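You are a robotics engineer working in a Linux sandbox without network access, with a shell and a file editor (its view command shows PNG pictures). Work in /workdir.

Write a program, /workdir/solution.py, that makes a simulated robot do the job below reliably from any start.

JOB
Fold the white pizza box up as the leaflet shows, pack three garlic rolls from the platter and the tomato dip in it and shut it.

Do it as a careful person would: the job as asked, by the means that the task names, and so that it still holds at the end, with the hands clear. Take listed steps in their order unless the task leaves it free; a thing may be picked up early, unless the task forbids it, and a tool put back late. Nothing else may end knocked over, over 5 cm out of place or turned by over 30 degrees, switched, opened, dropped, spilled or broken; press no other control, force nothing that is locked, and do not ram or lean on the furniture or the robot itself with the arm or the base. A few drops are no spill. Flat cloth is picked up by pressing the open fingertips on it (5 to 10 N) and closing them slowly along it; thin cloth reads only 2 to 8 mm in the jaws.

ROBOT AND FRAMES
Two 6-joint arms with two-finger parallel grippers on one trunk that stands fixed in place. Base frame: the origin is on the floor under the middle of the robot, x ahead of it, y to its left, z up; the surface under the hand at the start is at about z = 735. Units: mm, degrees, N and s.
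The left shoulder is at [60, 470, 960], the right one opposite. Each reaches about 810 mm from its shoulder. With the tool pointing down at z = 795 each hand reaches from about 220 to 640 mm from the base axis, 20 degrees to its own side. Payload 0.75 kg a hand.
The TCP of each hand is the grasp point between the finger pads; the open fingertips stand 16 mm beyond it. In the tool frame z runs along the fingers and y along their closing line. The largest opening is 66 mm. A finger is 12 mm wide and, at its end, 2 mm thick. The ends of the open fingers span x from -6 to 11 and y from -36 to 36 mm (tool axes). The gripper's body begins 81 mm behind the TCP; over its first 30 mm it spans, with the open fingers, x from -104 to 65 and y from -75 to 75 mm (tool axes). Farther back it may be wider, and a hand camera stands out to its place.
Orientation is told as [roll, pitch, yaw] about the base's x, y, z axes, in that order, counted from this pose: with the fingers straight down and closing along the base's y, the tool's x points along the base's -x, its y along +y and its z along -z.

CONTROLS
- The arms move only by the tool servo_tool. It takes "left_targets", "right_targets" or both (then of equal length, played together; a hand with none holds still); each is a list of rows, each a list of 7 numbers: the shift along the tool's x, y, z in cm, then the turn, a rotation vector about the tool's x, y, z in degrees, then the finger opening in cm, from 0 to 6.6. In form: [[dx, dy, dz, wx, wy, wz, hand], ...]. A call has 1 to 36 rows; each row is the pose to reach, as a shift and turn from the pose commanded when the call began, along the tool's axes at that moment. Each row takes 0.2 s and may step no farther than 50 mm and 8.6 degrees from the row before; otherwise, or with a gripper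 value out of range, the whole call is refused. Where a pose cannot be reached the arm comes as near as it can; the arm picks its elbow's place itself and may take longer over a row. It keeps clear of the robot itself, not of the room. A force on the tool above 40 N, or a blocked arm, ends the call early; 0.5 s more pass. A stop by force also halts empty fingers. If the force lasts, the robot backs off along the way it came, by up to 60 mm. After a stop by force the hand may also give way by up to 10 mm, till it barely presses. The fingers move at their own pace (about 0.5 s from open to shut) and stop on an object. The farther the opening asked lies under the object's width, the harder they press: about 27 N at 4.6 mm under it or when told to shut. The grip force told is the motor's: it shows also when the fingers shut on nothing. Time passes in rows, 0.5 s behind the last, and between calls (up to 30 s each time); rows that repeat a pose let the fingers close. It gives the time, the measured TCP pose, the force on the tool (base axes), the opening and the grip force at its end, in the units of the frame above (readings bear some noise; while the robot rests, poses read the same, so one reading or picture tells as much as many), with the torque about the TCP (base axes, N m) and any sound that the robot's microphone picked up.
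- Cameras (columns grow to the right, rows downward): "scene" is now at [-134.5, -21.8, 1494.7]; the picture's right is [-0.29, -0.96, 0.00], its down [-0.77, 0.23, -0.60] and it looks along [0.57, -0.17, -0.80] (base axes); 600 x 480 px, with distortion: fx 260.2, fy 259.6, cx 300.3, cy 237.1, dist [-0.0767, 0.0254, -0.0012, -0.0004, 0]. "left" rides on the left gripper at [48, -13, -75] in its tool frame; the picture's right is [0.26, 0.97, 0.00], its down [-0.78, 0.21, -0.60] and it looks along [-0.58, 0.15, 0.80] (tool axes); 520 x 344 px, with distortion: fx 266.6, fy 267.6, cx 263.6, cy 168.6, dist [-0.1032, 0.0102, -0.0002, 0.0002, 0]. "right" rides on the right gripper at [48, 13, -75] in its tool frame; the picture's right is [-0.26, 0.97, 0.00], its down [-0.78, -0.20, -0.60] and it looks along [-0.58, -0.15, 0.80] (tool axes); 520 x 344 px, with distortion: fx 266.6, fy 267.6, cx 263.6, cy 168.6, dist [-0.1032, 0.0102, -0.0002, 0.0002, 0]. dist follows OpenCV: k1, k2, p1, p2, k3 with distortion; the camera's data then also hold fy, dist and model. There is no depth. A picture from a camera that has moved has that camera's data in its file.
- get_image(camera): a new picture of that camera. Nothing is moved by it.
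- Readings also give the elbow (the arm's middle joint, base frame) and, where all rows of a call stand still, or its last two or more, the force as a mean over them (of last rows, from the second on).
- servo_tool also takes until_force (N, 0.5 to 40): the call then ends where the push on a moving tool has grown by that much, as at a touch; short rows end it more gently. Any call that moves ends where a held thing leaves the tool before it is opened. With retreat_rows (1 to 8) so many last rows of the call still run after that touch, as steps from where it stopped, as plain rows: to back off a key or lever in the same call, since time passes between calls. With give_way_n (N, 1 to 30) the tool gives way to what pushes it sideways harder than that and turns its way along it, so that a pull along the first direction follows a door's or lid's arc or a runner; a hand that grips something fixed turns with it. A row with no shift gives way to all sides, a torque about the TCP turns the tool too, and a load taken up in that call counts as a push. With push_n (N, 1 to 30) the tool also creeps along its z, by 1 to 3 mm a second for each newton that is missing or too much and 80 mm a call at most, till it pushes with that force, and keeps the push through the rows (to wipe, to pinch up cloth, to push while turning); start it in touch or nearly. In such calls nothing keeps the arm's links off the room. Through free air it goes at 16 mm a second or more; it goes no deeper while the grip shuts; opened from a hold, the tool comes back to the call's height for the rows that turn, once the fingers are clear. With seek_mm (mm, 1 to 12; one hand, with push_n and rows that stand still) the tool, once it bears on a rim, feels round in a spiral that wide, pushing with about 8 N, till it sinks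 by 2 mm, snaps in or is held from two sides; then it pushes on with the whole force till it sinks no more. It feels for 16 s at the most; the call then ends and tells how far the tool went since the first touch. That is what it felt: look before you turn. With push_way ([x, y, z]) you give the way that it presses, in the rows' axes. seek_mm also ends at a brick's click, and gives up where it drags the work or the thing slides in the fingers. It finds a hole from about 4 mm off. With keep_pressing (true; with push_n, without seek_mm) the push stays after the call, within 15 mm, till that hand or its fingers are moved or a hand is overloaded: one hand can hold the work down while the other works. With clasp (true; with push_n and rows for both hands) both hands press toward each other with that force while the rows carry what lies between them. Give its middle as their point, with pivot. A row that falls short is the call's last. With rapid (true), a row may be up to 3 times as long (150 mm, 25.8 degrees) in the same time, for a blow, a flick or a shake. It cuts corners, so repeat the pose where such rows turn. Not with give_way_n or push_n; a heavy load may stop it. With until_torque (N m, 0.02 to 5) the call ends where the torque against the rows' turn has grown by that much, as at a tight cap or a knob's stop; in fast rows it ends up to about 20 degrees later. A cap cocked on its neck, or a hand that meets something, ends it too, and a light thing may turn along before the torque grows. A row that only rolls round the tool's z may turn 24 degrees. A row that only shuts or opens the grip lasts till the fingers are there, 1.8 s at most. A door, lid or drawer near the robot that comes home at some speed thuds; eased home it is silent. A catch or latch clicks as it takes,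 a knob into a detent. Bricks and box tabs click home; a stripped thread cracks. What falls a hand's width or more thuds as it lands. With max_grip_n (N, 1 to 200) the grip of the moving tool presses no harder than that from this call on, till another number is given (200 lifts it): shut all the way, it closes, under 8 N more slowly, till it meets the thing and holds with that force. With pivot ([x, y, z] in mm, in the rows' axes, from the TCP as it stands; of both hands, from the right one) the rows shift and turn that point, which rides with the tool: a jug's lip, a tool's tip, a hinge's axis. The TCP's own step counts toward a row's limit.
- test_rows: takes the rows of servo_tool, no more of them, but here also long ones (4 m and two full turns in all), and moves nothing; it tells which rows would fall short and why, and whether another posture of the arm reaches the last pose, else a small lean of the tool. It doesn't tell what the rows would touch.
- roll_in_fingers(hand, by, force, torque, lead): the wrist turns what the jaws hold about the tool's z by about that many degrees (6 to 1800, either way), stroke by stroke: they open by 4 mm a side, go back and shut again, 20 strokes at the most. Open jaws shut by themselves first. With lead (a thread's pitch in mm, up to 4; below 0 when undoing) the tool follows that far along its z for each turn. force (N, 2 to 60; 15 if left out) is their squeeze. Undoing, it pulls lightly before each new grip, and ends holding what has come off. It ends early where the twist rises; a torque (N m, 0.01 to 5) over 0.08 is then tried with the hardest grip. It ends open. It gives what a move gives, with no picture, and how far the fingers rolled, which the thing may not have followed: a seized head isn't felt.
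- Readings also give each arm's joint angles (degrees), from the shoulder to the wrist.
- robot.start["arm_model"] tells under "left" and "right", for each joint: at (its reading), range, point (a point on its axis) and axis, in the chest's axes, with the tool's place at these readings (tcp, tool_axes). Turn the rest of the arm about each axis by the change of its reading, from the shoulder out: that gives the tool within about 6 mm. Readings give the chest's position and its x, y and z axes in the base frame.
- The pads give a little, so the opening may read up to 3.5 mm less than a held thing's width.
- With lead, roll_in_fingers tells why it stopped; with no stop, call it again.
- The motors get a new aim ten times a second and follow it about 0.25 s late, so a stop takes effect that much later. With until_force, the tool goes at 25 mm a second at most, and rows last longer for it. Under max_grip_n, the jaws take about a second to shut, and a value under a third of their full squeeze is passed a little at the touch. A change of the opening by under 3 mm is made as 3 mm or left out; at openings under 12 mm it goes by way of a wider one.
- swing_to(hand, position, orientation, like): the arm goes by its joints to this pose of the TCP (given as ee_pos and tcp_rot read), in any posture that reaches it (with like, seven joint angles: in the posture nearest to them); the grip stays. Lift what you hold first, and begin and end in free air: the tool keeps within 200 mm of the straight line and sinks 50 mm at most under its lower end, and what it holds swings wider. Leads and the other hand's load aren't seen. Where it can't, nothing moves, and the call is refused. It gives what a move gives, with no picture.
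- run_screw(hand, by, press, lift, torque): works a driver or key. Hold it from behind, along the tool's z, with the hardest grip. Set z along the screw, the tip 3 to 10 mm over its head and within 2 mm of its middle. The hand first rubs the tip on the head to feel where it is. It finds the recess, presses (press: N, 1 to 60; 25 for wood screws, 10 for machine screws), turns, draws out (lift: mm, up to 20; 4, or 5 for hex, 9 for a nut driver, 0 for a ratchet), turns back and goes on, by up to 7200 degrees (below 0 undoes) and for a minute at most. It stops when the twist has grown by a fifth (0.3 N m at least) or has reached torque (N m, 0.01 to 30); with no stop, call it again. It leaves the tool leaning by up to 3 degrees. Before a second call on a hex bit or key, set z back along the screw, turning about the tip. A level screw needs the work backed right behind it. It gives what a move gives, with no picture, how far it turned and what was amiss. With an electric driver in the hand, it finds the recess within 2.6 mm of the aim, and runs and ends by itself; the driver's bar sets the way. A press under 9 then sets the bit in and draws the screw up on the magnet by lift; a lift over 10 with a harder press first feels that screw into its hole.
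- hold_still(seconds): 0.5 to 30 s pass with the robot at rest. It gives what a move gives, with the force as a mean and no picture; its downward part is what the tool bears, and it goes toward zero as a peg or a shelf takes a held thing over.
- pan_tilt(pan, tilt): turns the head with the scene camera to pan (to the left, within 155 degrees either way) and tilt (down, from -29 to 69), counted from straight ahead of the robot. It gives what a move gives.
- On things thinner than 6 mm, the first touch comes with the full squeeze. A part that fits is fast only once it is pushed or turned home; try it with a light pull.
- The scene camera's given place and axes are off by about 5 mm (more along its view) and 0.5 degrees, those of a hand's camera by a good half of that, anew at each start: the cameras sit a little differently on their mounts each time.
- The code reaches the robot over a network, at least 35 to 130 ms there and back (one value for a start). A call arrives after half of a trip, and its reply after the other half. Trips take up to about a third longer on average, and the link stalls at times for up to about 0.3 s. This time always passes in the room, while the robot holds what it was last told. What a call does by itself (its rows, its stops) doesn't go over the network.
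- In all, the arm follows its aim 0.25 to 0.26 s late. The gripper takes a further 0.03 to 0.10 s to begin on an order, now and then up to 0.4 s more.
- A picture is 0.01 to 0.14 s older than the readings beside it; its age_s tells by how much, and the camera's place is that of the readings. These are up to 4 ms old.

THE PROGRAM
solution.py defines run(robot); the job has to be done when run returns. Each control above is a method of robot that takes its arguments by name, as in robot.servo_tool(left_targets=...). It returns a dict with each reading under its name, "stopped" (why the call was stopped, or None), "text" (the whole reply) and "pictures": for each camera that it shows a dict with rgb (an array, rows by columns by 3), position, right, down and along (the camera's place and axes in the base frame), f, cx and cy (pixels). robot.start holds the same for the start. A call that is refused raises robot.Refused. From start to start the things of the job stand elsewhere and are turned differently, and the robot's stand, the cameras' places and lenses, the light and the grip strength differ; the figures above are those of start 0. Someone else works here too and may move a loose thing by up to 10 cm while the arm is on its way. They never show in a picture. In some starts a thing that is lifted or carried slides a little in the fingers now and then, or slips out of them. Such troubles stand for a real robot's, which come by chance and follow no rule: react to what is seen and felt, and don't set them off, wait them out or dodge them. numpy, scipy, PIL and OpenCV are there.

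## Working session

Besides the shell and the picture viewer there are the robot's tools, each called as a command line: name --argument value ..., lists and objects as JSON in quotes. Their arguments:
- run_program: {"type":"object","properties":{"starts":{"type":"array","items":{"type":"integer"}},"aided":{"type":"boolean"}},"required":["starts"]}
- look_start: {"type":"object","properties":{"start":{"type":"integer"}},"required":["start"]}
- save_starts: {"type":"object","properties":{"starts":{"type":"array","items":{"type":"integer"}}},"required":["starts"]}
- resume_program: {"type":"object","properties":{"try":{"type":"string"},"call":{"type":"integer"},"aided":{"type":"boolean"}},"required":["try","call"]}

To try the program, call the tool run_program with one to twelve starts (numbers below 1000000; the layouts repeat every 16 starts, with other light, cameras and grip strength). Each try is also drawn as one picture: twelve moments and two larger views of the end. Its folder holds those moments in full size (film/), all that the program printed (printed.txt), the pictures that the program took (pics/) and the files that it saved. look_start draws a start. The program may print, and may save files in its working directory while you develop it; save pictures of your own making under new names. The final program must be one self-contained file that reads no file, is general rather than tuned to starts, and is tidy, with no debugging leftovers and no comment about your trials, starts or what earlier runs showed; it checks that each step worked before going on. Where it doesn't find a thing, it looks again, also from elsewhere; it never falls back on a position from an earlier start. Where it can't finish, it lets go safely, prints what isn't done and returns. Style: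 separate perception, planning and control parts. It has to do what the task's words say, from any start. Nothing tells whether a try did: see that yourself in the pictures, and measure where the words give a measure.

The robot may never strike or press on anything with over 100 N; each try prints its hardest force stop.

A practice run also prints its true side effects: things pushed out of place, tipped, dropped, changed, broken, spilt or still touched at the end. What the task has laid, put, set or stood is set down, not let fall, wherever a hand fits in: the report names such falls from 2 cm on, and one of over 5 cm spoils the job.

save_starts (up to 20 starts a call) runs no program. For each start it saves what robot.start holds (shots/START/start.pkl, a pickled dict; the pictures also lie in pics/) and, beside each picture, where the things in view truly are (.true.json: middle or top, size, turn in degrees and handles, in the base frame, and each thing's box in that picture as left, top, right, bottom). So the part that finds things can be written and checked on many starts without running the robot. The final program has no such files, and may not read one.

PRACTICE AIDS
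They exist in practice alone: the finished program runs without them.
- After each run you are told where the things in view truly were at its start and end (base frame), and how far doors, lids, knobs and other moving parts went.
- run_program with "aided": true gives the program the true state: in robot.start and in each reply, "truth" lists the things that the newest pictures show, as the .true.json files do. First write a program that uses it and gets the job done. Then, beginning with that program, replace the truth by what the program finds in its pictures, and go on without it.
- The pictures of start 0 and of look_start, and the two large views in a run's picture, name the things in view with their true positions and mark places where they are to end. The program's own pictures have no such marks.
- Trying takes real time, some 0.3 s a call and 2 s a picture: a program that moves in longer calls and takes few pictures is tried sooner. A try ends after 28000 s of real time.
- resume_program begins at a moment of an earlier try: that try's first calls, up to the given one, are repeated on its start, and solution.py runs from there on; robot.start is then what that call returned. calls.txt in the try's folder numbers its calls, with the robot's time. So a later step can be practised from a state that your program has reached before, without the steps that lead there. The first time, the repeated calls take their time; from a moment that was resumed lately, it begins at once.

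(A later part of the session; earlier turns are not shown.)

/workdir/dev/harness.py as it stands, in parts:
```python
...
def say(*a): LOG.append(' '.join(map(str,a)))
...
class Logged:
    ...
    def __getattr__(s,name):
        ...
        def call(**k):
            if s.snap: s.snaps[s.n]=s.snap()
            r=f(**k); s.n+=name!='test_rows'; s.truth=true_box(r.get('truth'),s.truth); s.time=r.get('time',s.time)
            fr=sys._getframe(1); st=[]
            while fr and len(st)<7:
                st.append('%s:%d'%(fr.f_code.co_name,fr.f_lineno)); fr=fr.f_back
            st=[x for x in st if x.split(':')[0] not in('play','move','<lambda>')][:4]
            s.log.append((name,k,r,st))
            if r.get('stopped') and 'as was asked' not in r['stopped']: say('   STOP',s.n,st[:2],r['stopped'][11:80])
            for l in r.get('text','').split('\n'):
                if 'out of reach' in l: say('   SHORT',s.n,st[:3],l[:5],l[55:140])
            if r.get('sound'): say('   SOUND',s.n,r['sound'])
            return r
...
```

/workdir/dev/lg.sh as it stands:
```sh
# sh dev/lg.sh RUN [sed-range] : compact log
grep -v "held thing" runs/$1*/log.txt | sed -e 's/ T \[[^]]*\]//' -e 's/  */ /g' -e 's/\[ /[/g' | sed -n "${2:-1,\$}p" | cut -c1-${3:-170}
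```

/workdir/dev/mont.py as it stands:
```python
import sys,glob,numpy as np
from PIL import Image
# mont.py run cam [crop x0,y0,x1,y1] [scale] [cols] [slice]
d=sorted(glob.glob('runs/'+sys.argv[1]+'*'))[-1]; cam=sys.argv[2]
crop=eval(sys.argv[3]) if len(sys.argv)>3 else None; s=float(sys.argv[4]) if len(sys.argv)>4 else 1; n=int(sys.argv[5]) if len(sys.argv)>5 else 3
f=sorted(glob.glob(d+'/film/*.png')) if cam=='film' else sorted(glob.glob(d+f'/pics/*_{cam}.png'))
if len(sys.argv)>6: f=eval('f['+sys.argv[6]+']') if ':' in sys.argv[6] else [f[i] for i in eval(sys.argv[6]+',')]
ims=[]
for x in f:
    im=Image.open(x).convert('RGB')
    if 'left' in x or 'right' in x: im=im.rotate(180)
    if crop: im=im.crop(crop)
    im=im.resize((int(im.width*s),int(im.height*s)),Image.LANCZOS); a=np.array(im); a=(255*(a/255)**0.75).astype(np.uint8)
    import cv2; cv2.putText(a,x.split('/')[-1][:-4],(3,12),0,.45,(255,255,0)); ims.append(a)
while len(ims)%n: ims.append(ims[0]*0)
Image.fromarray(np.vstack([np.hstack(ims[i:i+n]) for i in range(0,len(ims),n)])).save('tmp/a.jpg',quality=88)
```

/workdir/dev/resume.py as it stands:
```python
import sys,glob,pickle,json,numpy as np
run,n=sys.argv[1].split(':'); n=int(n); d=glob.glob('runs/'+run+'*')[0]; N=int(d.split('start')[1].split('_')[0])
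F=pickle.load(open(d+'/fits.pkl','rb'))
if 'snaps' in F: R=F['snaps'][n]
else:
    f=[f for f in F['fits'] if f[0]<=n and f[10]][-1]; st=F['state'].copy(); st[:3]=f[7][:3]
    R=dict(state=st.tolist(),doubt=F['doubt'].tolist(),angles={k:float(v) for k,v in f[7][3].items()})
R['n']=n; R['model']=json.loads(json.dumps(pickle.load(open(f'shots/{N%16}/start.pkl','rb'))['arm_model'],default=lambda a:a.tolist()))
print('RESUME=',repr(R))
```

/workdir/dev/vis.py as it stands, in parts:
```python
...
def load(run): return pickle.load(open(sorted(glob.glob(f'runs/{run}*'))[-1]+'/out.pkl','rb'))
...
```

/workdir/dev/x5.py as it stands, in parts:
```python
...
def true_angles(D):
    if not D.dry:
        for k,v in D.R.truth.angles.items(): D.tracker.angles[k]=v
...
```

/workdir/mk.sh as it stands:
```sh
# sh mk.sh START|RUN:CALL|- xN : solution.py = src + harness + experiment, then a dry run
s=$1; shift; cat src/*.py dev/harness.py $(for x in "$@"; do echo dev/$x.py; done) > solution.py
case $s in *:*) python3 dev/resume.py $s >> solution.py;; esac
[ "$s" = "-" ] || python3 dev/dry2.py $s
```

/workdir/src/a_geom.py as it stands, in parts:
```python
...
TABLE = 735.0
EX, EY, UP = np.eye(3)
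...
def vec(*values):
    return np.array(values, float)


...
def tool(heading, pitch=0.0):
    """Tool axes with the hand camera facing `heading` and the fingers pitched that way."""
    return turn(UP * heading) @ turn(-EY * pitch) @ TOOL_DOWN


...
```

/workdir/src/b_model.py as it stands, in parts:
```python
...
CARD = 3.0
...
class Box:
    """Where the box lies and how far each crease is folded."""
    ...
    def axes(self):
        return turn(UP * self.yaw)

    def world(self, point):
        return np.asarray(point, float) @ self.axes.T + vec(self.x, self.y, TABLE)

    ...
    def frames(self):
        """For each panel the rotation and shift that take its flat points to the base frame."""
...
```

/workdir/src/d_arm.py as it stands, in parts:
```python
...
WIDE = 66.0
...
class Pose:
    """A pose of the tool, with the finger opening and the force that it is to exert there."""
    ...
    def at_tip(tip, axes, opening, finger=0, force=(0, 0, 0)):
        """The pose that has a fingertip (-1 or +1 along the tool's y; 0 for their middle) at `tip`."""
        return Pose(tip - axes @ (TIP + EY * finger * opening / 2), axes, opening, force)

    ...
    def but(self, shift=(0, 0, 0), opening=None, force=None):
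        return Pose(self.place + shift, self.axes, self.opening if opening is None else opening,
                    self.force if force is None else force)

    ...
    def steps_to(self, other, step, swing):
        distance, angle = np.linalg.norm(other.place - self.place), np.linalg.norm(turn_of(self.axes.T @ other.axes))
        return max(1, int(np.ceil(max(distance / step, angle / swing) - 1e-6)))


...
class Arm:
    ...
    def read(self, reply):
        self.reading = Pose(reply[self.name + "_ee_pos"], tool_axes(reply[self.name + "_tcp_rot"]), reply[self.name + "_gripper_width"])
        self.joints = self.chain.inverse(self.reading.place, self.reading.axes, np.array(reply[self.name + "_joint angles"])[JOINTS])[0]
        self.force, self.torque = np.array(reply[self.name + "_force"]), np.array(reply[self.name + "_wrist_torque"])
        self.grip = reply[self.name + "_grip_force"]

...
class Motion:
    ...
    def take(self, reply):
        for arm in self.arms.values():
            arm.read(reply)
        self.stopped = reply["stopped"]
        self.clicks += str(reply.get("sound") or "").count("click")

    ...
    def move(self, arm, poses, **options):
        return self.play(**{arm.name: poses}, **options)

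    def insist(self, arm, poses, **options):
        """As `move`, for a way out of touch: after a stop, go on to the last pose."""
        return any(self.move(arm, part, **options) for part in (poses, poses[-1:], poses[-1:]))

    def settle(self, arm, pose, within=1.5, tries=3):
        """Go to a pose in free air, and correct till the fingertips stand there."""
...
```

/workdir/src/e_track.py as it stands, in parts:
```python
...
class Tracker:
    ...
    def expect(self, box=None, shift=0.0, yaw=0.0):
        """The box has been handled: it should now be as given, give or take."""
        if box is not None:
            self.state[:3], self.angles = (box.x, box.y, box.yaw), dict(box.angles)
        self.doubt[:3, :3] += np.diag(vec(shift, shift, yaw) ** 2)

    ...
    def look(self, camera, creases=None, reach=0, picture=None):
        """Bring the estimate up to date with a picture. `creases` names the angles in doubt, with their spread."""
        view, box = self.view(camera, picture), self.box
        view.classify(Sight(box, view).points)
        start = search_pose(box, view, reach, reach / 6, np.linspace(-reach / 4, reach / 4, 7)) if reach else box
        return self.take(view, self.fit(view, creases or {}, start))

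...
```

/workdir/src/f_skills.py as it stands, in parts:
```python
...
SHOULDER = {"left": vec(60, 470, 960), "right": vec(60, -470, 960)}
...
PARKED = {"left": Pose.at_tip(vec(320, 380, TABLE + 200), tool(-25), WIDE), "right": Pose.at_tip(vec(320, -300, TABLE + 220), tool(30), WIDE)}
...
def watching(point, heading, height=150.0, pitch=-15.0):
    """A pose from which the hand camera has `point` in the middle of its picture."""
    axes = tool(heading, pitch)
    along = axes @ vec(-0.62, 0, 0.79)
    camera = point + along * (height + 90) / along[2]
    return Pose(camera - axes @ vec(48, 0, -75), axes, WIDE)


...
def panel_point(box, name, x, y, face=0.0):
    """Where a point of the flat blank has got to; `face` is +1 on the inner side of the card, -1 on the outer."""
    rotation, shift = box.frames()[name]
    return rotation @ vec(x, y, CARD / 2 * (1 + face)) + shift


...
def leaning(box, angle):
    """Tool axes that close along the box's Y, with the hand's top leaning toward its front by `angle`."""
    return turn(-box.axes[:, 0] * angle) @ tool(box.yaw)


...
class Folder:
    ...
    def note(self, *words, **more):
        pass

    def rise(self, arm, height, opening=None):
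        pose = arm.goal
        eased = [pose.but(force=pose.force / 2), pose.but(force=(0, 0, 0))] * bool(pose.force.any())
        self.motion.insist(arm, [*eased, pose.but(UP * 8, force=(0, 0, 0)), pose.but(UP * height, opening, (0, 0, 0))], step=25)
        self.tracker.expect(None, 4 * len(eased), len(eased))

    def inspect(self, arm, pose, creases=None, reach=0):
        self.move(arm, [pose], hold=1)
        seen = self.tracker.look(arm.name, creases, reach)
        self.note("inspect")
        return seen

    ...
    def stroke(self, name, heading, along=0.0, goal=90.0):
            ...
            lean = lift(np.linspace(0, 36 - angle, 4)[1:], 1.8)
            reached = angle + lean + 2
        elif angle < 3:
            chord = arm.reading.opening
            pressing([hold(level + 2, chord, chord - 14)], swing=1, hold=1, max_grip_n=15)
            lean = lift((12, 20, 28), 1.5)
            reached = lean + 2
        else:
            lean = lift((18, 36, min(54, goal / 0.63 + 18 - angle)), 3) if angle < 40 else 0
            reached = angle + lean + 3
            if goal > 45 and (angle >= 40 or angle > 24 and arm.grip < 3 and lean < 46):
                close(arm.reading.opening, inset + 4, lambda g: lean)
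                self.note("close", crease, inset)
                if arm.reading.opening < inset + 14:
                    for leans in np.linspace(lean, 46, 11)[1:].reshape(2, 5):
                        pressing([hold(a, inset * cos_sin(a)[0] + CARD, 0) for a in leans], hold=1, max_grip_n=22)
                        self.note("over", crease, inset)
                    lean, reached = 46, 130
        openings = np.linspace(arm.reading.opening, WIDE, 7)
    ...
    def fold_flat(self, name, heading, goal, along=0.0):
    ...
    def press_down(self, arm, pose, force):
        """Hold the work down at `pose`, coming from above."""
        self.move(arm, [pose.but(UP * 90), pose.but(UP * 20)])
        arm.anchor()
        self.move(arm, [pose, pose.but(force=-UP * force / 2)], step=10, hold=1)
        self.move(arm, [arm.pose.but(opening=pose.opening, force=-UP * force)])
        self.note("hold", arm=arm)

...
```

```bash
cd /workdir && sh dev/lg.sh 036 '1,$' 175 | sed -e 's/est (.*|/|/'
```

```text
224 431s front want [127. 67.] 58 tip [-5 131 69] F [-2 0 1] g 57/0 | (393,179,5) F=50 T=47 I=17 Sf=90 Eff=90 Sn=91 Efn=90
225 432s front want [104. 64.] 58 tip [-6 106 65] F [-1 1 1] g 57/0 | (393,179,5) F=59 T=56 I=18 Sf=90 Eff=90 Sn=91 Efn=90
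226 433s front want [86. 58.] 58 tip [-6 89 57] F [-2 1 1] g 58/1 | (393,179,5) F=67 T=65 I=20 Sf=90 Eff=90 Sn=91 Efn=90
227 435s front want [67. 52.] 50 tip [-2 73 53] F [-2 1 0] g 50/1 | (393,179,5) F=77 T=70 I=22 Sf=90 Eff=90 Sn=91 Efn=90
228 437s front want [61. 46.] 50 tip [-1 66 46] F [-2 2 2] g 50/0 | (393,179,5) F=85 T=78 I=23 Sf=90 Eff=90 Sn=91 Efn=90
229 438s front want [59. 39.] 49 tip [-1 65 39] F [-2 3 2] g 50/0 | (393,179,5) F=89 T=85 I=25 Sf=90 Eff=90 Sn=91 Efn=90
230 439s front want [60. 32.] 47 tip [0 66 32] F [-3 3 2] g 47/0 | (393,179,5) F=89 T=94 I=27 Sf=90 Eff=90 Sn=91 Efn=90
231 441s front want [62. 24.] 43 tip [0 68 26] F [1 -1 4] g 43/0 | (392,179,5) F=89 T=97 I=34 Sf=90 Eff=90 Sn=91 Efn=90
232 442s front want [64. 18.] 37 tip [0 69 20] F [-1 -1 5] g 38/0 | (392,179,5) F=89 T=98 I=44 Sf=90 Eff=90 Sn=91 Efn=90
233 443s front want [66. 13.] 33 tip [0 72 13] F [0 -1 4] g 33/0 | (392,179,5) F=89 T=98 I=54 Sf=90 Eff=90 Sn=91 Efn=90
234 444s front want [68. 9.] 30 tip [0 71 10] F [-2 0 4] g 30/1 | (392,179,5) F=89 T=97 I=58 Sf=90 Eff=90 Sn=91 Efn=90
235 445s shut 26 tip [1 74 10] F [-1 1 2] g 25/8 | (392,179,5) F=89 T=97 I=63 Sf=90 Eff=90 Sn=91 Efn=90
236 447s shut 21 tip [1 75 11] F [1 -3 1] g 21/15 | (392,179,5) F=89 T=86 I=79 Sf=90 Eff=90 Sn=91 Efn=90
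239 451s shut 16 tip [-2 80 11] F [4 1 -1] g 10/3 | (392,179,5) F=90 T=80 I=99 Sf=90 Eff=90 Sn=91 Efn=90
240 452s shut 11 tip [-3 81 11] F [2 -2 -5] g 8/25 | (392,179,5) F=90 T=81 I=99 Sf=90 Eff=90 Sn=91 Efn=90
241 454s shut 10 tip [-3 81 11] F [4 -2 -5] g 8/25 | (392,179,5) F=90 T=81 I=99 Sf=90 Eff=90 Sn=91 Efn=90
242 455s open tip [-3 80 14] F [2 -2 -2] g 30/0 | (392,179,5) F=90 T=81 I=98 Sf=90 Eff=90 Sn=91 Efn=90
243 457s done tip [-4 80 115] F [0 0 -1] g 66/0 | (392,179,5) F=90 T=81 I=98 Sf=90 Eff=90 Sn=91 Efn=90
246 461s inspect fit 84 0.62 | (392,179,5) F=90 T=81 I=98 Sf=90 Eff=90 Sn=91 Efn=90
```

```bash
cd /workdir && python3 - <<'E'
import pickle
L=pickle.load(open('runs/036_start4/out.pkl','rb'))
for i,e in enumerate(L):
    r=e[2]
    if 'click' in r.get('text','') or r.get('stopped'): print(221+i, r.get('stopped'), [l for l in r['text'].split('\n') if 'click' in l or 'ound' in l])
print([k for k in L[17][2].keys()])
for t in L[-1][2]['truth']:
    if 'inner' in t['name'] or 'wall top' in t['name'] or t['name']=='white pizza box' or 'inside' in t['name']: print(t)
E
python3 dev/mont.py 036 left "(0,0,520,344)" 1.6 1 "-1"
```

```text
237 stopped in row 4 (left hand): the held thing left the tool; the commanded pose is now the measured one []
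239 None ['heard: click, click']
['stopped', 'text', 'time', 'left_ee_pos', 'left_tcp_rot', 'left_force', 'left_wrist_torque', 'left_gripper_width', 'left_grip_force', 'left_joint angles', 'left_elbow', 'right_ee_pos', 'right_tcp_rot', 'right_force', 'right_wrist_torque', 'right_gripper_width', 'right_grip_force', 'right_joint angles', 'right_elbow', "right joints allow a turn about the tool's z of", 'chest position', 'chest axes', 'head pan, tilt', 'stops so far', 'truth', 'pictures']
{'name': 'white pizza box', 'centre': [392.0, 179.0, 737.0], 'size': [163.0, 163.0, 3.0], 'yaw': -175.0, 'tilt': 0, 'foot_top_z': [735.0, 738.0]}
{'name': 'white pizza box inside', 'top': [392.0, 177.0, 738.0], 'size': [136.0, 126.0], 'yaw': -175.0}
{'name': 'white pizza box wall top', 'centre': [385.0, 257.0, 790.0], 'moves': 'turns', 'axis': [1.0, 0.09, 0.0], 'pivot': [384.0, 261.0, 790.0], 'now': 81.1, 'shut_open': [90.0, 0.0]}
{'name': 'white pizza box inner wall', 'centre': [385.0, 254.0, 764.0], 'handles': [[385.0, 253.0, 746.0]], 'moves': 'turns', 'axis': [1.0, 0.09, 0.0], 'pivot': [385.0, 254.0, 791.0], 'now': 98.0, 'shut_open': [90.0, 0.0]}
```

View /workdir/tmp/a.jpg

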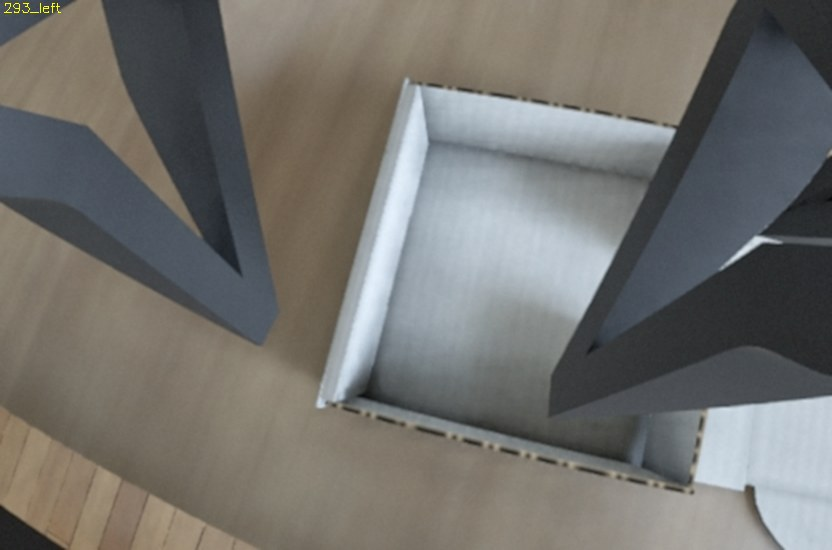

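```bash
cd /workdir
python3 - <<'E'
s=open('src/d_arm.py').read()
s=s.replace("""        self.clicks += str(reply.get("sound") or "").count("click")""","""        self.clicks += "".join(re.findall("heard: (.*)", reply["text"])).count("click")""")
open('src/d_arm.py','w').write(s)
s=open('dev/harness.py').read()
s=s.replace("""            if r.get('sound'): say('   SOUND',s.n,r['sound'])""","""                if 'heard' in l: say('   SOUND',s.n,l[:80])""")
open('dev/harness.py','w').write(s)
E
cat > dev/x11.py <<'E'
def on_wall(box, opening, height=0.0):
    """The left hand with the near side wall between its fingers."""
    return Pose.at_tip(box.world((-81.5, 10, 24 + height)), tool(box.yaw - 90), opening)
def between(a,b,count):
    return [Box(*(vec(a.x,a.y,a.yaw)*(1-t)+vec(b.x,b.y,b.yaw)*t),a.angles) for t in np.linspace(0,1,count+1)[1:]]
def carry(D,x,y,yaw):
    arm,box=D.left,D.box; goal=Box(x,y,yaw,box.angles)
    D.move(arm,[on_wall(box,46,110),on_wall(box,46,50)]); D.settle(arm,on_wall(box,46,42),2.0,1)
    D.move(arm,[on_wall(box,46),on_wall(box,20),on_wall(box,0)],step=14,hold=3,max_grip_n=200); D.note('pinch')
    count=on_wall(box,0).steps_to(on_wall(goal,0),16,4)
    went=D.move(arm,[on_wall(box,0,8)]+[on_wall(b,0,8) for b in between(box,goal,count)]+[on_wall(goal,0,-2)],hold=1,carrying=True); D.note('carried')
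    D.motion.insist(arm,[on_wall(goal,20),on_wall(goal,46),on_wall(goal,46,50),on_wall(goal,WIDE,90)],step=20)
    D.tracker.expect(goal,8,3)
@guarded
def run(D):
    true_angles(D); D.only=['back','lid','flap','far wing','near wing']
    D.move(D.right,[PARKED['right']])
    carry(D,375,305,0)
    D.inspect(D.left, watching(D.box.world((0, -190, 0)), -50, 150, -10), reach=24)
    D.fold_flat('flap',0,70); D.fold_flat('near wing',-90,52,12); D.fold_flat('far wing',-90,52,-12); D.note('MARK')
E
sed -n '243,247p' runs/036_start4/calls.txt; sh mk.sh 036_start4:245 x5 x7 x11 2>&1 | grep -v table; grep -n "along" src/f_skills.py | head; python3 - <<'E'
import json,glob
for n in range(16):
    T=json.load(open(f'/workdir/shots/{n}/pics/000_scene.true.json'))['things']
    print(n,[(t['name'][:6],[int(v) for v in t['centre'][:2]]) for t in T if 'pizza' not in t['name']],[t['yaw'] for t in T if t['name']=='platter'])
E
```

```text
243 456.9 s servo_tool
244 459.3 s servo_tool
245 460.9 s servo_tool
246 461.1 s get_image
  !! 50 [('fold_flat', 1092), ('stroke', 1014)] {'left platform': 8}
  !! 51 [('stroke', 1044), ('pressing', 1025)] {'left platform': -1}
  !! 52 [('stroke', 1063), ('pressing', 1025)] {'left platform': 5}
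  !! 53 [('lift', 1032), ('pressing', 1025)] {'left platform': 14}
  !! 57 [('insist', 691), ('<genexpr>', 691)] {'left platform': 4}
  !! 60 [('fold_flat', 1092), ('stroke', 1014)] {'left platform': 10}
  !! 61 [('stroke', 1044), ('pressing', 1025)] {'left platform': 5}
  !! 62 [('lift', 1032), ('pressing', 1025)] {'left platform': 12}
dry ok 124 calls
24:    along = axes @ vec(-0.62, 0, 0.79)
25:    camera = point + along * (height + 90) / along[2]
33:    def __init__(self, box, name, heading, along=0.0):
37:        self.point = box.world(panel.hinge + UP * CARD / 2) + self.axis * along
75:    """Tool axes that close along the box's Y, with the hand's top leaning toward its front by `angle`."""
176:    def stroke(self, name, heading, along=0.0, goal=90.0):
179:        crease = Crease(self.box, name, heading, along)
261:    def fold_flat(self, name, heading, goal, along=0.0):
262:        crease = Crease(self.box, name, heading, along)
269:            self.stroke(name, heading, along, goal)
0 [('garlic', [451, -365]), ('garlic', [519, -407]), ('garlic', [384, -322]), ('tomato', [587, -450]), ('platte', [485, -386])] [-122.0]
1 [('garlic', [332, -466]), ('garlic', [354, -389]), ('garlic', [377, -312]), ('tomato', [400, -236]), ('platte', [366, -351])] [-17.0]
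2 [('garlic', [433, -252]), ('garlic', [362, -215]), ('garlic', [503, -290]), ('tomato', [574, -328]), ('platte', [468, -271])] [-118.0]
3 [('garlic', [288, -295]), ('garlic', [447, -312]), ('garlic', [368, -303]), ('tomato', [527, -320])] []
4 [('garlic', [378, -264]), ('garlic', [452, -295]), ('garlic', [305, -233]), ('tomato', [525, -326]), ('platte', [415, -280])] [-113.0]
5 [('garlic', [454, -260]), ('garlic', [534, -252]), ('garlic', [614, -244]), ('tomato', [375, -268]), ('platte', [494, -256])] [96.0]
6 [('garlic', [483, -247]), ('garlic', [563, -243]), ('garlic', [643, -238]), ('tomato', [403, -251]), ('platte', [523, -245])] [93.0]
7 [('garlic', [330, -322]), ('garlic', [476, -259]), ('garlic', [403, -290]), ('tomato', [550, -227])] []
8 [('garlic', [572, -283]), ('garlic', [493, -300]), ('garlic', [415, -317]), ('tomato', [337, -335]), ('platte', [454, -309])] [102.0]
9 [('garlic', [513, -250]), ('garlic', [434, -237]), ('garlic', [592, -263]), ('tomato', [671, -275])] []
10 [('garlic', [376, -377]), ('garlic', [430, -437]), ('garlic', [323, -317]), ('tomato', [270, -258]), ('platte', [350, -347])] [42.0]
11 [('garlic', [572, -366]), ('garlic', [649, -346]), ('garlic', [494, -385]), ('tomato', [727, -327]), ('platte', [610, -356])] [-76.0]
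12 [('garlic', [408, -287]), ('garlic', [475, -244]), ('garlic', [340, -329]), ('tomato', [272, -372]), ('platte', [374, -308])] [122.0]
13 [('garlic', [561, -308]), ('garlic', [660, -182]), ('garlic', [611, -245]), ('tomato', [512, -371])] []
14 [('garlic', [445, -219]), ('garlic', [412, -291]), ('garlic', [378, -364]), ('tomato', [345, -436]), ('platte', [395, -327])] [155.0]
15 [('garlic', [658, -260]), ('garlic', [498, -263]), ('garlic', [578, -262]), ('tomato', [418, -265]), ('platte', [538, -262])] [91.0]
```

```bash
cd /workdir && sed -i "s/carry(D,375,305,0)/carry(D,393,315,0)/; s/D.fold_flat('flap',0,70); D.fold_flat('near wing',-90,52,12); D.fold_flat('far wing',-90,52,-12)/D.fold_flat('flap',0,70,20); D.fold_flat('near wing',-90,52,-7); D.fold_flat('far wing',-90,52,7)/" dev/x11.py && sed -i 's/if goal > 45 and (angle >= 40/if goal > 60 and (angle >= 40/; s/) if angle < 40 else 0$/) if angle < 40 or goal <= 60 else 0/' src/f_skills.py && grep -n "goal > 60\|goal <= 60" src/f_skills.py && sh mk.sh 036_start4:245 x5 x7 x11 2>&1 | grep -v table
```

```text
244:            lean = lift((18, 36, min(54, goal / 0.63 + 18 - angle)), 3) if angle < 40 or goal <= 60 else 0
246:            if goal > 60 and (angle >= 40 or angle > 24 and arm.grip < 3 and lean < 46):
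dry ok 124 calls
```

resume_program --try "036_start4" --call 245 --aided true

```text
start 4: the program ran to its end; ended at 733 s after 151 calls; force stops 1, the hardest at 47 N; side effects: none; picture: runs/037_start4/film.png
truly, at the start (base frame, mm): white pizza box middle [407.0, 173.0, 736.0], turned -178.0 degrees; garlic roll middle [378.0, -264.0, 760.0], turned -163.0 degrees; white pizza box inside top [407.0, 172.0, 738.0], turned -178.0 degrees; garlic roll middle [452.0, -295.0, 760.0], turned -123.0 degrees; garlic roll middle [305.0, -233.0, 760.0], turned 157.0 degrees; tomato dip middle [525.0, -326.0, 760.0], turned -113.0 degrees; white pizza box right back ear middle [303.0, 62.0, 736.0], turned to 0.0 degrees (shut 90.0, open 0.0); white pizza box back wall middle [411.0, 65.0, 736.0], turned to -0.0 degrees (shut 90.0, open 0.0); white pizza box right lid wing middle [318.0, -45.0, 736.0], turned to 0.0 degrees (shut 90.0, open 0.0); white pizza box lid middle [415.0, -38.0, 736.0], turned to 0.0 degrees (shut 90.0, open 0.0); white pizza box right side middle [299.0, 169.0, 736.0], turned to -0.0 degrees (shut 90.0, open 0.0); platter middle [415.0, -280.0, 741.0], turned -113.0 degrees; white pizza box left back ear middle [519.0, 70.0, 736.0], turned to 0.0 degrees (shut 90.0, open 0.0); white pizza box left lid wing middle [513.0, -37.0, 736.0], turned to 0.0 degrees (shut 90.0, open 0.0); white pizza box lid flap middle [419.0, -136.0, 736.0], turned to 0.0 degrees (shut 90.0, open 0.0); white pizza box left side middle [515.0, 178.0, 736.0], turned to -0.0 degrees (shut 90.0, open 0.0)
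truly, at the end (base frame, mm): white pizza box middle [383.0, 349.0, 737.0], turned 178.0 degrees; garlic roll middle [378.0, -264.0, 760.0], turned -163.0 degrees; white pizza box inside top [383.0, 347.0, 738.0], turned 178.0 degrees; garlic roll middle [452.0, -295.0, 760.0], turned -123.0 degrees; garlic roll middle [305.0, -233.0, 760.0], turned 157.0 degrees; tomato dip middle [525.0, -326.0, 760.0], turned -113.0 degrees; white pizza box left lid wing middle [465.0, 131.0, 753.0], turned to 52.0 degrees (shut 90.0, open 0.0); white pizza box lid middle [376.0, 138.0, 736.0], turned to 0.0 degrees (shut 90.0, open 0.0); white pizza box lid flap middle [373.0, 56.0, 758.0], turned to 76.3 degrees (shut 90.0, open 0.0); white pizza box left back ear middle [432.0, 268.0, 763.0], turned to 87.7 degrees (shut 90.0, open 0.0); white pizza box back wall middle [379.0, 241.0, 737.0], turned to -0.0 degrees (shut 90.0, open 0.0); white pizza box right lid wing middle [285.0, 137.0, 752.0], turned to 49.2 degrees (shut 90.0, open 0.0); white pizza box right back ear middle [329.0, 271.0, 762.0], turned to 86.4 degrees (shut 90.0, open 0.0); white pizza box left side middle [464.0, 346.0, 763.0], turned to 90.1 degrees (shut 90.0, open 0.0); platter middle [415.0, -280.0, 741.0], turned -113.0 degrees; pizza box leaflet middle [764.0, 77.0, 868.0], turned -101.0 degrees
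truly, parts that move: white pizza box right back ear turns from 90 (shut) to 0 (open) degrees: 0 at the start, 0 to 86.9 on the way, 86.4 at the end; white pizza box back wall turns from 90 (shut) to 0 (open) degrees: -0 at the start, -0.1 to 0.3 on the way, -0 at the end; white pizza box right lid wing turns from 90 (shut) to 0 (open) degrees: 0 at the start, 0 to 92.8 on the way, 49.2 at the end; white pizza box lid turns from 90 (shut) to 0 (open) degrees: 0 at the start, -0.4 to 0.1 on the way, 0 at the end; white pizza box right side turns from 90 (shut) to 0 (open) degrees: -0 at the start, -0 to 91.4 on the way, 91.4 at the end; white pizza box left back ear turns from 90 (shut) to 0 (open) degrees: 0 at the start, 0 to 87.9 on the way, 87.7 at the end; white pizza box left lid wing turns from 90 (shut) to 0 (open) degrees: 0 at the start, 0 to 105 on the way, 52 at the end; white pizza box lid flap turns from 90 (shut) to 0 (open) degrees: 0 at the start, 0 to 138 on the way, 76.3 at the end
396 732s MARK tip [  98 -213  111] F [ 0  0 -2] T [-0. -0.  0.] g 66/0 | (383,349,-2) P=76 Wf=52 Wn=49
```

```bash
cd /workdir && sh dev/lg.sh 037 '1,$' 150
```

```text
249 472s pinch tip [-86 14 23] F [-1 0 1] g 2/33 | (392,182,7) 
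250 476s carried tip [-89 12 23] F [-1 0 11] g 2/33 | (401,313,0 z2 t1) 
253 480s inspect fit 110 0.79 est (393,313,1) | (401,313,0) 
255 483s hover flap fit 65 0.76 est (393,313,1) | (401,313,0) 
258 488s down tip [-21 -278 2] F [1 -1 23] g 66/0 | (401,313,0) 
259 490s squeeze tip [-21 -278 2] F [4 -5 24] g 64/6 | (401,312,0) 
261 494s lean 12 p22 tip [-21 -278 2] F [1 -2 28] g 52/14 | (401,312,0) P=16
262 496s lean 20 p23 tip [-21 -278 2] F [1 -1 27] g 52/16 | (401,312,0) P=26
263 499s lean 28 p28 tip [-21 -288 3] F [1 -5 20] g 42/9 | (401,315,0) P=31
266 504s set fit 58 0.79 est (394,318,1) P=13 | (401,318,0) P=12
269 509s down tip [-23 -273 2] F [2 -5 23] g 65/0 | (401,318,0) P=12
270 510s squeeze tip [-23 -273 1] F [5 -9 23] g 57/12 | (401,318,0) P=13
271 512s lean 18 p24 tip [-23 -273 2] F [4 -9 27] g 54/10 | (401,318,0) P=37
272 514s lean 36 p29 tip [-25 -281 3] F [3 -8 19] g 45/8 | (401,323,0) P=54
273 516s lean 54 p31 tip [-23 -286 3] F [2 -7 25] g 41/12 | (403,328,-1) P=67
276 522s set fit 46 0.64 est (395,329,-0) P=34 | (403,331,-1) P=30
279 528s down tip [-24 -277 1] F [3 -7 24] g 57/0 | (403,331,-1) P=30
280 529s squeeze tip [-24 -276 2] F [3 -6 26] g 47/13 | (403,331,-1) P=31
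281 531s lean 18 p23 tip [-25 -277 2] F [2 -3 28] g 37/3 | (403,331,-1) P=66
282 533s lean 36 p26 tip [-24 -276 3] F [2 -2 24] g 25/0 | (403,331,-1) P=100
283 534s close tip [-25 -277 3] F [3 -6 26] g 13/0 | (403,331,-1) P=115
284 537s over tip [-25 -280 5] F [4 -9 21] g 2/21 | (403,331,-1) P=132
285 538s over tip [-24 -280 4] F [3 -8 24] g 2/21 | (402,332,-1) P=138
288 544s set fit 34 0.46 est (392,335,0) P=71 FIX P | (402,335,-1) P=76
291 550s hover near wing fit 37 0.70 est (392,335,-0) P=76 | (402,335,-1) P=76
294 555s down tip [-72 -217 2] F [-1 -2 23] g 66/0 | (402,335,-1) P=76
295 557s squeeze tip [-72 -217 2] F [-4 1 25] g 65/6 | (401,335,-1) P=76
297 562s lean 12 p31 tip [-73 -217 2] F [0 -1 23] g 40/0 | (400,335,-1) P=76
300 566s set fit 45 0.79 est (392,336,-1) P=76 | (401,335,-1) P=76
303 571s down tip [-73 -218 2] F [2 -4 21] g 66/0 | (401,335,-1) P=76
304 572s squeeze tip [-74 -218 2] F [-1 -1 20] g 55/7 | (400,335,-1) P=76
306 576s lean 12 p31 tip [-74 -218 2] F [-2 1 28] g 54/14 | (400,335,-1) P=76 Wn=18
307 578s lean 20 p30 tip [-73 -218 2] F [-3 3 29] g 53/16 | (400,335,-1) P=76 Wn=28
308 581s lean 28 p26 tip [-79 -218 2] F [-6 5 33] g 47/13 | (400,335,-1) P=76 Wn=35
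 STOP 309 ['<genexpr>:691', 'insist:691'] row 2 (left hand): the force on the tool passed its limit at 47 N (th
313 587s set fit 48 0.86 est (396,333,1) P=76 Wn=11 | (405,333,0) P=76 Wn=14
316 592s down tip [-71 -219 3] F [3 -3 24] g 66/0 | (405,333,0) P=76 Wn=14
317 594s squeeze tip [-77 -219 2] F [-2 0 24] g 49/13 | (404,332,0) P=76 Wn=14
318 596s lean 18 p27 tip [-77 -218 2] F [-4 3 25] g 47/11 | (404,332,0) P=76 Wn=38
319 598s lean 36 p25 tip [-81 -218 3] F [-8 8 29] g 42/11 | (404,332,0) P=76 Wn=57
320 600s lean 54 p22 tip [-82 -219 3] F [-10 10 29] g 39/12 | (404,332,0) P=76 Wn=73
323 605s set fit 47 0.84 est (399,332,2) P=76 Wn=31 | (408,332,1) P=76 Wn=34
326 611s down tip [-70 -216 2] F [-2 -1 20] g 62/0 | (408,332,1) P=76 Wn=34
327 613s squeeze tip [-70 -215 2] F [3 -4 19] g 42/6 | (407,332,1) P=76 Wn=45
328 614s lean 18 p32 tip [-71 -215 2] F [2 -3 22] g 28/1 | (407,332,1) P=76 Wn=82
331 619s set fit 52 0.84 est (400,332,1) P=76 Wn=37 | (408,332,1) P=76 Wn=40
334 624s down tip [-73 -218 2] F [1 -2 23] g 58/0 | (408,332,1) P=76 Wn=40
335 626s squeeze tip [-75 -218 2] F [5 -4 20] g 39/9 | (407,333,1) P=76 Wn=45
336 628s lean 18 p31 tip [-74 -218 2] F [3 -2 22] g 25/2 | (406,333,1) P=76 Wn=82
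339 632s set fit 47 0.80 est (399,333,1) P=76 Wn=38 | (406,333,1) P=76 Wn=42
342 638s down tip [-71 -218 2] F [0 -3 25] g 58/0 | (406,333,1) P=76 Wn=42
343 640s squeeze tip [-68 -220 2] F [4 -3 21] g 37/5 | (405,334,0) P=76 Wn=53
344 641s lean 18 p30 tip [-68 -220 2] F [2 -2 23] g 23/1 | (405,334,0) P=76 Wn=89
347 646s set fit 53 0.83 est (398,334,1) P=76 Wn=42 | (406,334,0) P=76 Wn=45
350 651s down tip [-70 -218 2] F [1 -4 26] g 55/0 | (406,334,0) P=76 Wn=45
351 653s squeeze tip [-72 -217 2] F [5 -3 22] g 33/5 | (405,335,0) P=76 Wn=55
352 655s lean 18 p29 tip [-71 -217 2] F [2 -2 24] g 19/1 | (404,335,0) P=76 Wn=92
355 659s set fit 46 0.77 est (398,335,1) P=76 Wn=45 | (405,336,0) P=76 Wn=48
358 665s down tip [-71 -217 2] F [0 0 24] g 54/0 | (405,336,0) P=76 Wn=48
359 667s squeeze tip [-71 -218 2] F [4 -3 19] g 32/5 | (404,337,0) P=76 Wn=57
360 668s lean 18 p30 tip [-71 -217 2] F [4 -2 25] g 19/1 | (402,337,0) P=76 Wn=93
363 673s set fit 43 0.74 est (396,337,0) P=76 Wn=46 | (403,338,0) P=76 Wn=49
366 678s hover far wing fit 28 0.70 est (395,338,0) P=76 Wn=46 | (403,338,0) P=76 Wn=49
369 682s down tip [56 -215 2] F [0 -1 27] g 66/0 | (403,338,0) P=76 Wn=49
370 684s squeeze tip [58 -214 1] F [8 -6 24] g 59/7 | (403,337,0) P=76 Wn=49
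372 688s lean 12 p23 tip [58 -214 1] F [9 -6 27] g 58/14 | (403,337,0) P=76 Wf=19 Wn=49
373 690s lean 20 p22 tip [57 -214 2] F [6 -3 28] g 57/14 | (403,337,0) P=76 Wf=30 Wn=49
374 692s lean 28 p23 tip [65 -214 3] F [11 -5 24] g 49/11 | (402,338,0) P=76 Wf=37 Wn=49
377 697s set fit 25 0.62 est (389,341,-0) P=76 Wf=8 Wn=46 FIX Wf | (395,341,0) P=76 Wf=14 Wn=49
380 702s down tip [55 -218 1] F [4 -2 25] g 65/0 | (395,341,0) P=76 Wf=14 Wn=49
381 704s squeeze tip [55 -218 1] F [8 -4 26] g 59/12 | (395,341,0) P=76 Wf=15 Wn=49
382 705s lean 18 p21 tip [55 -219 2] F [5 -3 29] g 56/13 | (395,341,0) P=76 Wf=39 Wn=49
383 707s lean 36 p26 tip [64 -217 3] F [5 -4 20] g 47/7 | (394,341,-1) P=76 Wf=60 Wn=49
384 709s lean 54 p29 tip [70 -220 3] F [7 -4 23] g 40/11 | (390,345,-1) P=76 Wf=70 Wn=49
387 715s set fit 26 0.68 est (381,348,-2) P=76 Wf=39 Wn=46 FIX Wf | (385,347,-2) P=76 Wf=32 Wn=49
389 720s down tip [62 -213 1] F [5 -5 20] g 58/0 | (385,347,-2) P=76 Wf=32 Wn=49
390 721s squeeze tip [62 -214 1] F [6 -5 24] g 47/12 | (385,347,-2) P=76 Wf=33 Wn=49
391 723s lean 18 p24 tip [62 -214 2] F [2 -4 28] g 35/3 | (385,347,-2) P=76 Wf=71 Wn=49
392 725s lean 36 p27 tip [61 -214 2] F [1 -5 23] g 22/0 | (385,347,-2) P=76 Wf=105 Wn=49
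395 730s set fit 27 0.69 est (375,350,-2) P=76 Wf=50 Wn=46 | (383,349,-2) P=76 Wf=52 Wn=49
396 732s MARK tip [98 -213 111] F [0 0 -2] g 66/0 | (383,349,-2) P=76 Wf=52 Wn=49
```

```bash
cd /workdir
python3 - <<'E'
s=open('dev/x11.py').read(); open('dev/x11.py','w').write(s[:s.index('@guarded')])
E
cat > dev/x12.py <<'E'
def on_lid_face(box,back,lid,s,lean,gap=0.0,force=0.0):
    bent=box.but({'back':back,'lid':lid}); inward=bent.frames()['lid'][0][:,2]
    return Pose.at_tip(panel_point(bent,'lid',0,-134.5-s,-1)-inward*gap,leaning(box,-lean),0,0,inward*force)
def on_flap(box,back,opening,lean,height=0.0):
    bent=box.but({'back':back*0.85,'lid':back*0.2}); axes=leaning(box,-lean)
    return Pose.at_tip(panel_point(bent,'flap',0,-287.8)-axes[:,2]*(15+height),axes,opening)
def raise_back(D):
    arm,box=D.right,D.box
    D.press_down(D.left,Pose.at_tip(box.world((0,-5,CARD+1)),tool(box.yaw-90,27),0),16)
    lean=90-box.angles['flap']
    D.move(arm,[on_flap(box,0,46,lean,120),on_flap(box,0,46,lean,50)],hold=1)
    D.tracker.expect(None,3,1); D.tracker.look('right'); D.note('over flap',arm=arm); box=D.box
    D.settle(arm,on_flap(box,0,46,lean,38),2.0,1)
    D.move(arm,[on_flap(box,0,46,lean),on_flap(box,0,20,lean),on_flap(box,0,0,lean)],step=14,hold=3,max_grip_n=12); D.note('pinch',arm=arm)
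    D.move(arm,[on_flap(box,b,0,lean-b/6) for b in np.linspace(0,52,14)],hold=2,carrying=True); D.note('lifted',arm=arm)
    D.move(arm,[on_flap(box,b,0,lean-b/6) for b in np.linspace(48,24,7)]+[on_flap(box,22,g,lean-4,h) for g,h in ((30,0),(46,0),(46,50))],max_grip_n=200); D.note('let',arm=arm)
    first=on_lid_face(box,16,0,122,48,18); back=-box.axes[:,1]*70
    D.move(arm,[first.but(back+UP*120),first.but(back+UP*30),first]); D.note('under',arm=arm)
    for rows in (((22,5,122,50,12),(35,8,122,52,8),(50,9,122,55,3)),((62,10,122,57,0),(75,10,122,59,0),(88,11,122,60,0)),((90,22,122,60,0),),((90,31,122,60,0),)):
        D.move(arm,[on_lid_face(box,*r,1.5) for r in rows],step=16,hold=1); D.note('up',arm=arm)
    D.move(arm,[arm.goal]*8); D.note('dwell',arm=arm)
    D.move(arm,[on_lid_face(box,*r) for r in ((90,15,122,60),(75,10,122,58),(60,9,122,55),(45,5,122,52,10),(40,5,122,50,60))],step=22)
    D.move(arm,[arm.goal.but(UP*60),PARKED['right']]); D.rise(D.left,120,WIDE)
    D.tracker.expect(box.but({'back':50,'lid':8}),4,2); D.note('raised')
SLOTS=(((31,-28),165),((-31,28),152),((-31,-28),225),((31,28),225))
def pack(D):
    arm=D.right
    T=[t for t in pickle.load(open('/workdir/shots/4/start.pkl','rb')).get('x',[])]
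    things=[np.array(p,float) for p in ((305,-233,760),(525,-326,760),(378,-264,760),(452,-295,760))]
    for p,((X,Y),heading) in zip(things,SLOTS):
        box=D.box; way=(p-SHOULDER['right'])[:2]; azimuth=np.degrees(np.arctan2(way[1],way[0])); pitch=12
        def at(h,g): return Pose.at_tip(vec(p[0]-3,p[1],TABLE+18+h),tool(azimuth,pitch),g)
        def to(h,g): return Pose.at_tip(box.world((X,Y,9+h)),tool(box.yaw+heading,pitch),g)
        D.move(arm,[at(110,WIDE),at(40,WIDE)]); D.settle(arm,at(32,WIDE),1.5,2)
        D.move(arm,[at(0,WIDE)],step=10,hold=1); D.move(arm,[at(0,0)],hold=6,max_grip_n=3); D.note('grip',arm=arm); g=arm.reading.opening
        D.move(arm,[at(100,0),to(110,0),to(60,0)],step=22,carrying=True); D.settle(arm,to(50,0),1.5,2)
        D.move(arm,[to(-1,0)],step=8,hold=1,carrying=True); D.note('down',arm=arm)
        D.move(arm,[to(0,g+9)]*3+[to(60,g+9),to(120,WIDE)],step=15); D.note('packed',arm=arm)
    D.move(arm,[PARKED['right']],max_grip_n=200)
@guarded
def run(D):
    true_angles(D); D.only=['back','lid','flap','far wing','near wing']
    D.inspect(D.left, watching(D.box.world((0, -20, 0)), -50, 150, -10), reach=24)
    carry(D,385,200,0)
    D.inspect(D.left, watching(D.box.world((0, -20, 0)), -70, 150, -10), reach=24)
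    raise_back(D); true_angles(D)
    D.inspect(D.left, watching(D.box.world((0, 0, 0)), -70, 150, -10), reach=12); D.note('MARK')
    carry(D,420,-20,-90); D.inspect(D.left, watching(D.box.world((0, 0, 0)), -110, 150, -10), reach=24); D.move(D.left,[PARKED['left']])
    D.inspect(D.right, watching(D.box.world((0, 0, 0)), 100, 150, -10), reach=12); D.note('MARK')
    pack(D)
E
sed -i "/T=\[t for t in pickle/d" dev/x12.py; sh mk.sh 037_start4:396 x5 x7 x11 x12 2>&1 | grep -v table
```

```text
dry ok 74 calls
```

```bash
cd /workdir && sed -i 's/p\[0\]-3/p[0]-6/' dev/x12.py && sh mk.sh 037_start4:396 x5 x7 x11 x12 2>&1 | grep -v table
```

```text
dry ok 74 calls
```

resume_program --try "037_start4" --call 396 --aided true

```text
start 4: the program ran to its end; ended at 913 s after 75 calls; force stops 1, the hardest at 47 N; side effects: none; picture: runs/038_start4/film.png
truly, at the start (base frame, mm): white pizza box middle [407.0, 173.0, 736.0], turned -178.0 degrees; garlic roll middle [378.0, -264.0, 760.0], turned -163.0 degrees; white pizza box inside top [407.0, 172.0, 738.0], turned -178.0 degrees; garlic roll middle [452.0, -295.0, 760.0], turned -123.0 degrees; garlic roll middle [305.0, -233.0, 760.0], turned 157.0 degrees; tomato dip middle [525.0, -326.0, 760.0], turned -113.0 degrees; white pizza box right back ear middle [303.0, 62.0, 736.0], turned to 0.0 degrees (shut 90.0, open 0.0); white pizza box back wall middle [411.0, 65.0, 736.0], turned to -0.0 degrees (shut 90.0, open 0.0); white pizza box right lid wing middle [318.0, -45.0, 736.0], turned to 0.0 degrees (shut 90.0, open 0.0); white pizza box lid middle [415.0, -38.0, 736.0], turned to 0.0 degrees (shut 90.0, open 0.0); white pizza box right side middle [299.0, 169.0, 736.0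], turned to -0.0 degrees (shut 90.0, open 0.0); platter middle [415.0, -280.0, 741.0], turned -113.0 degrees; white pizza box left back ear middle [519.0, 70.0, 736.0], turned to 0.0 degrees (shut 90.0, open 0.0); white pizza box left lid wing middle [513.0, -37.0, 736.0], turned to 0.0 degrees (shut 90.0, open 0.0); white pizza box lid flap middle [419.0, -136.0, 736.0], turned to 0.0 degrees (shut 90.0, open 0.0); white pizza box left side middle [515.0, 178.0, 736.0], turned to -0.0 degrees (shut 90.0, open 0.0)
truly, at the end (base frame, mm): white pizza box middle [425.0, -22.0, 736.0], turned 88.0 degrees; garlic roll middle [396.0, -47.0, 751.0], turned -175.0 degrees; white pizza box inside top [423.0, -22.0, 738.0], turned 88.0 degrees; garlic roll middle [389.0, 10.0, 751.0], turned -60.0 degrees; garlic roll middle [443.0, -48.0, 751.0], turned -13.0 degrees; tomato dip middle [458.0, 15.0, 751.0], turned -67.0 degrees; platter middle [415.0, -280.0, 741.0], turned -113.0 degrees; white pizza box left lid wing middle [241.0, -103.0, 828.0], turned to 51.8 degrees (shut 90.0, open 0.0); white pizza box left side middle [421.0, -103.0, 763.0], turned to 90.0 degrees (shut 90.0, open 0.0); white pizza box left back ear middle [342.0, -70.0, 763.0], turned to 86.2 degrees (shut 90.0, open 0.0); white pizza box right lid wing middle [249.0, 76.0, 827.0], turned to 49.1 degrees (shut 90.0, open 0.0); white pizza box lid flap middle [184.0, -11.0, 878.0], turned to 74.1 degrees (shut 90.0, open 0.0); white pizza box lid middle [238.0, -14.0, 813.0], turned to -0.8 degrees (shut 90.0, open 0.0); white pizza box back wall middle [322.0, -17.0, 752.0], turned to 36.6 degrees (shut 90.0, open 0.0); white pizza box wall top middle [503.0, -25.0, 790.0], turned to 81.3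 degrees (shut 90.0, open 0.0); white pizza box right side middle [428.0, 59.0, 763.0], turned to 91.1 degrees (shut 90.0, open 0.0)
truly, parts that move: white pizza box right back ear turns from 90 (shut) to 0 (open) degrees: 0 at the start, 0 to 90 on the way, 87.5 at the end; white pizza box back wall turns from 90 (shut) to 0 (open) degrees: -0 at the start, -0.1 to 90.5 on the way, 36.6 at the end; white pizza box right lid wing turns from 90 (shut) to 0 (open) degrees: 0 at the start, 0 to 92.8 on the way, 49.1 at the end; white pizza box lid turns from 90 (shut) to 0 (open) degrees: 0 at the start, -5.8 to 11.5 on the way, -0.8 at the end; white pizza box right side turns from 90 (shut) to 0 (open) degrees: -0 at the start, -0 to 91.4 on the way, 91.1 at the end; white pizza box left back ear turns from 90 (shut) to 0 (open) degrees: 0 at the start, 0 to 90.1 on the way, 86.2 at the end; white pizza box left lid wing turns from 90 (shut) to 0 (open) degrees: 0 at the start, 0 to 105 on the way, 51.8 at the end; white pizza box lid flap turns from 90 (shut) to 0 (open) degrees: 0 at the start, 0 to 138 on the way, 74.1 at the end
470 909s packed tip [ 23  19 126] F [ 1  0 -2] T [-0.  0. -0.] g 66/0 | (425,-22,-92) B=37 P=74 Wf=52 Wn=49
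```

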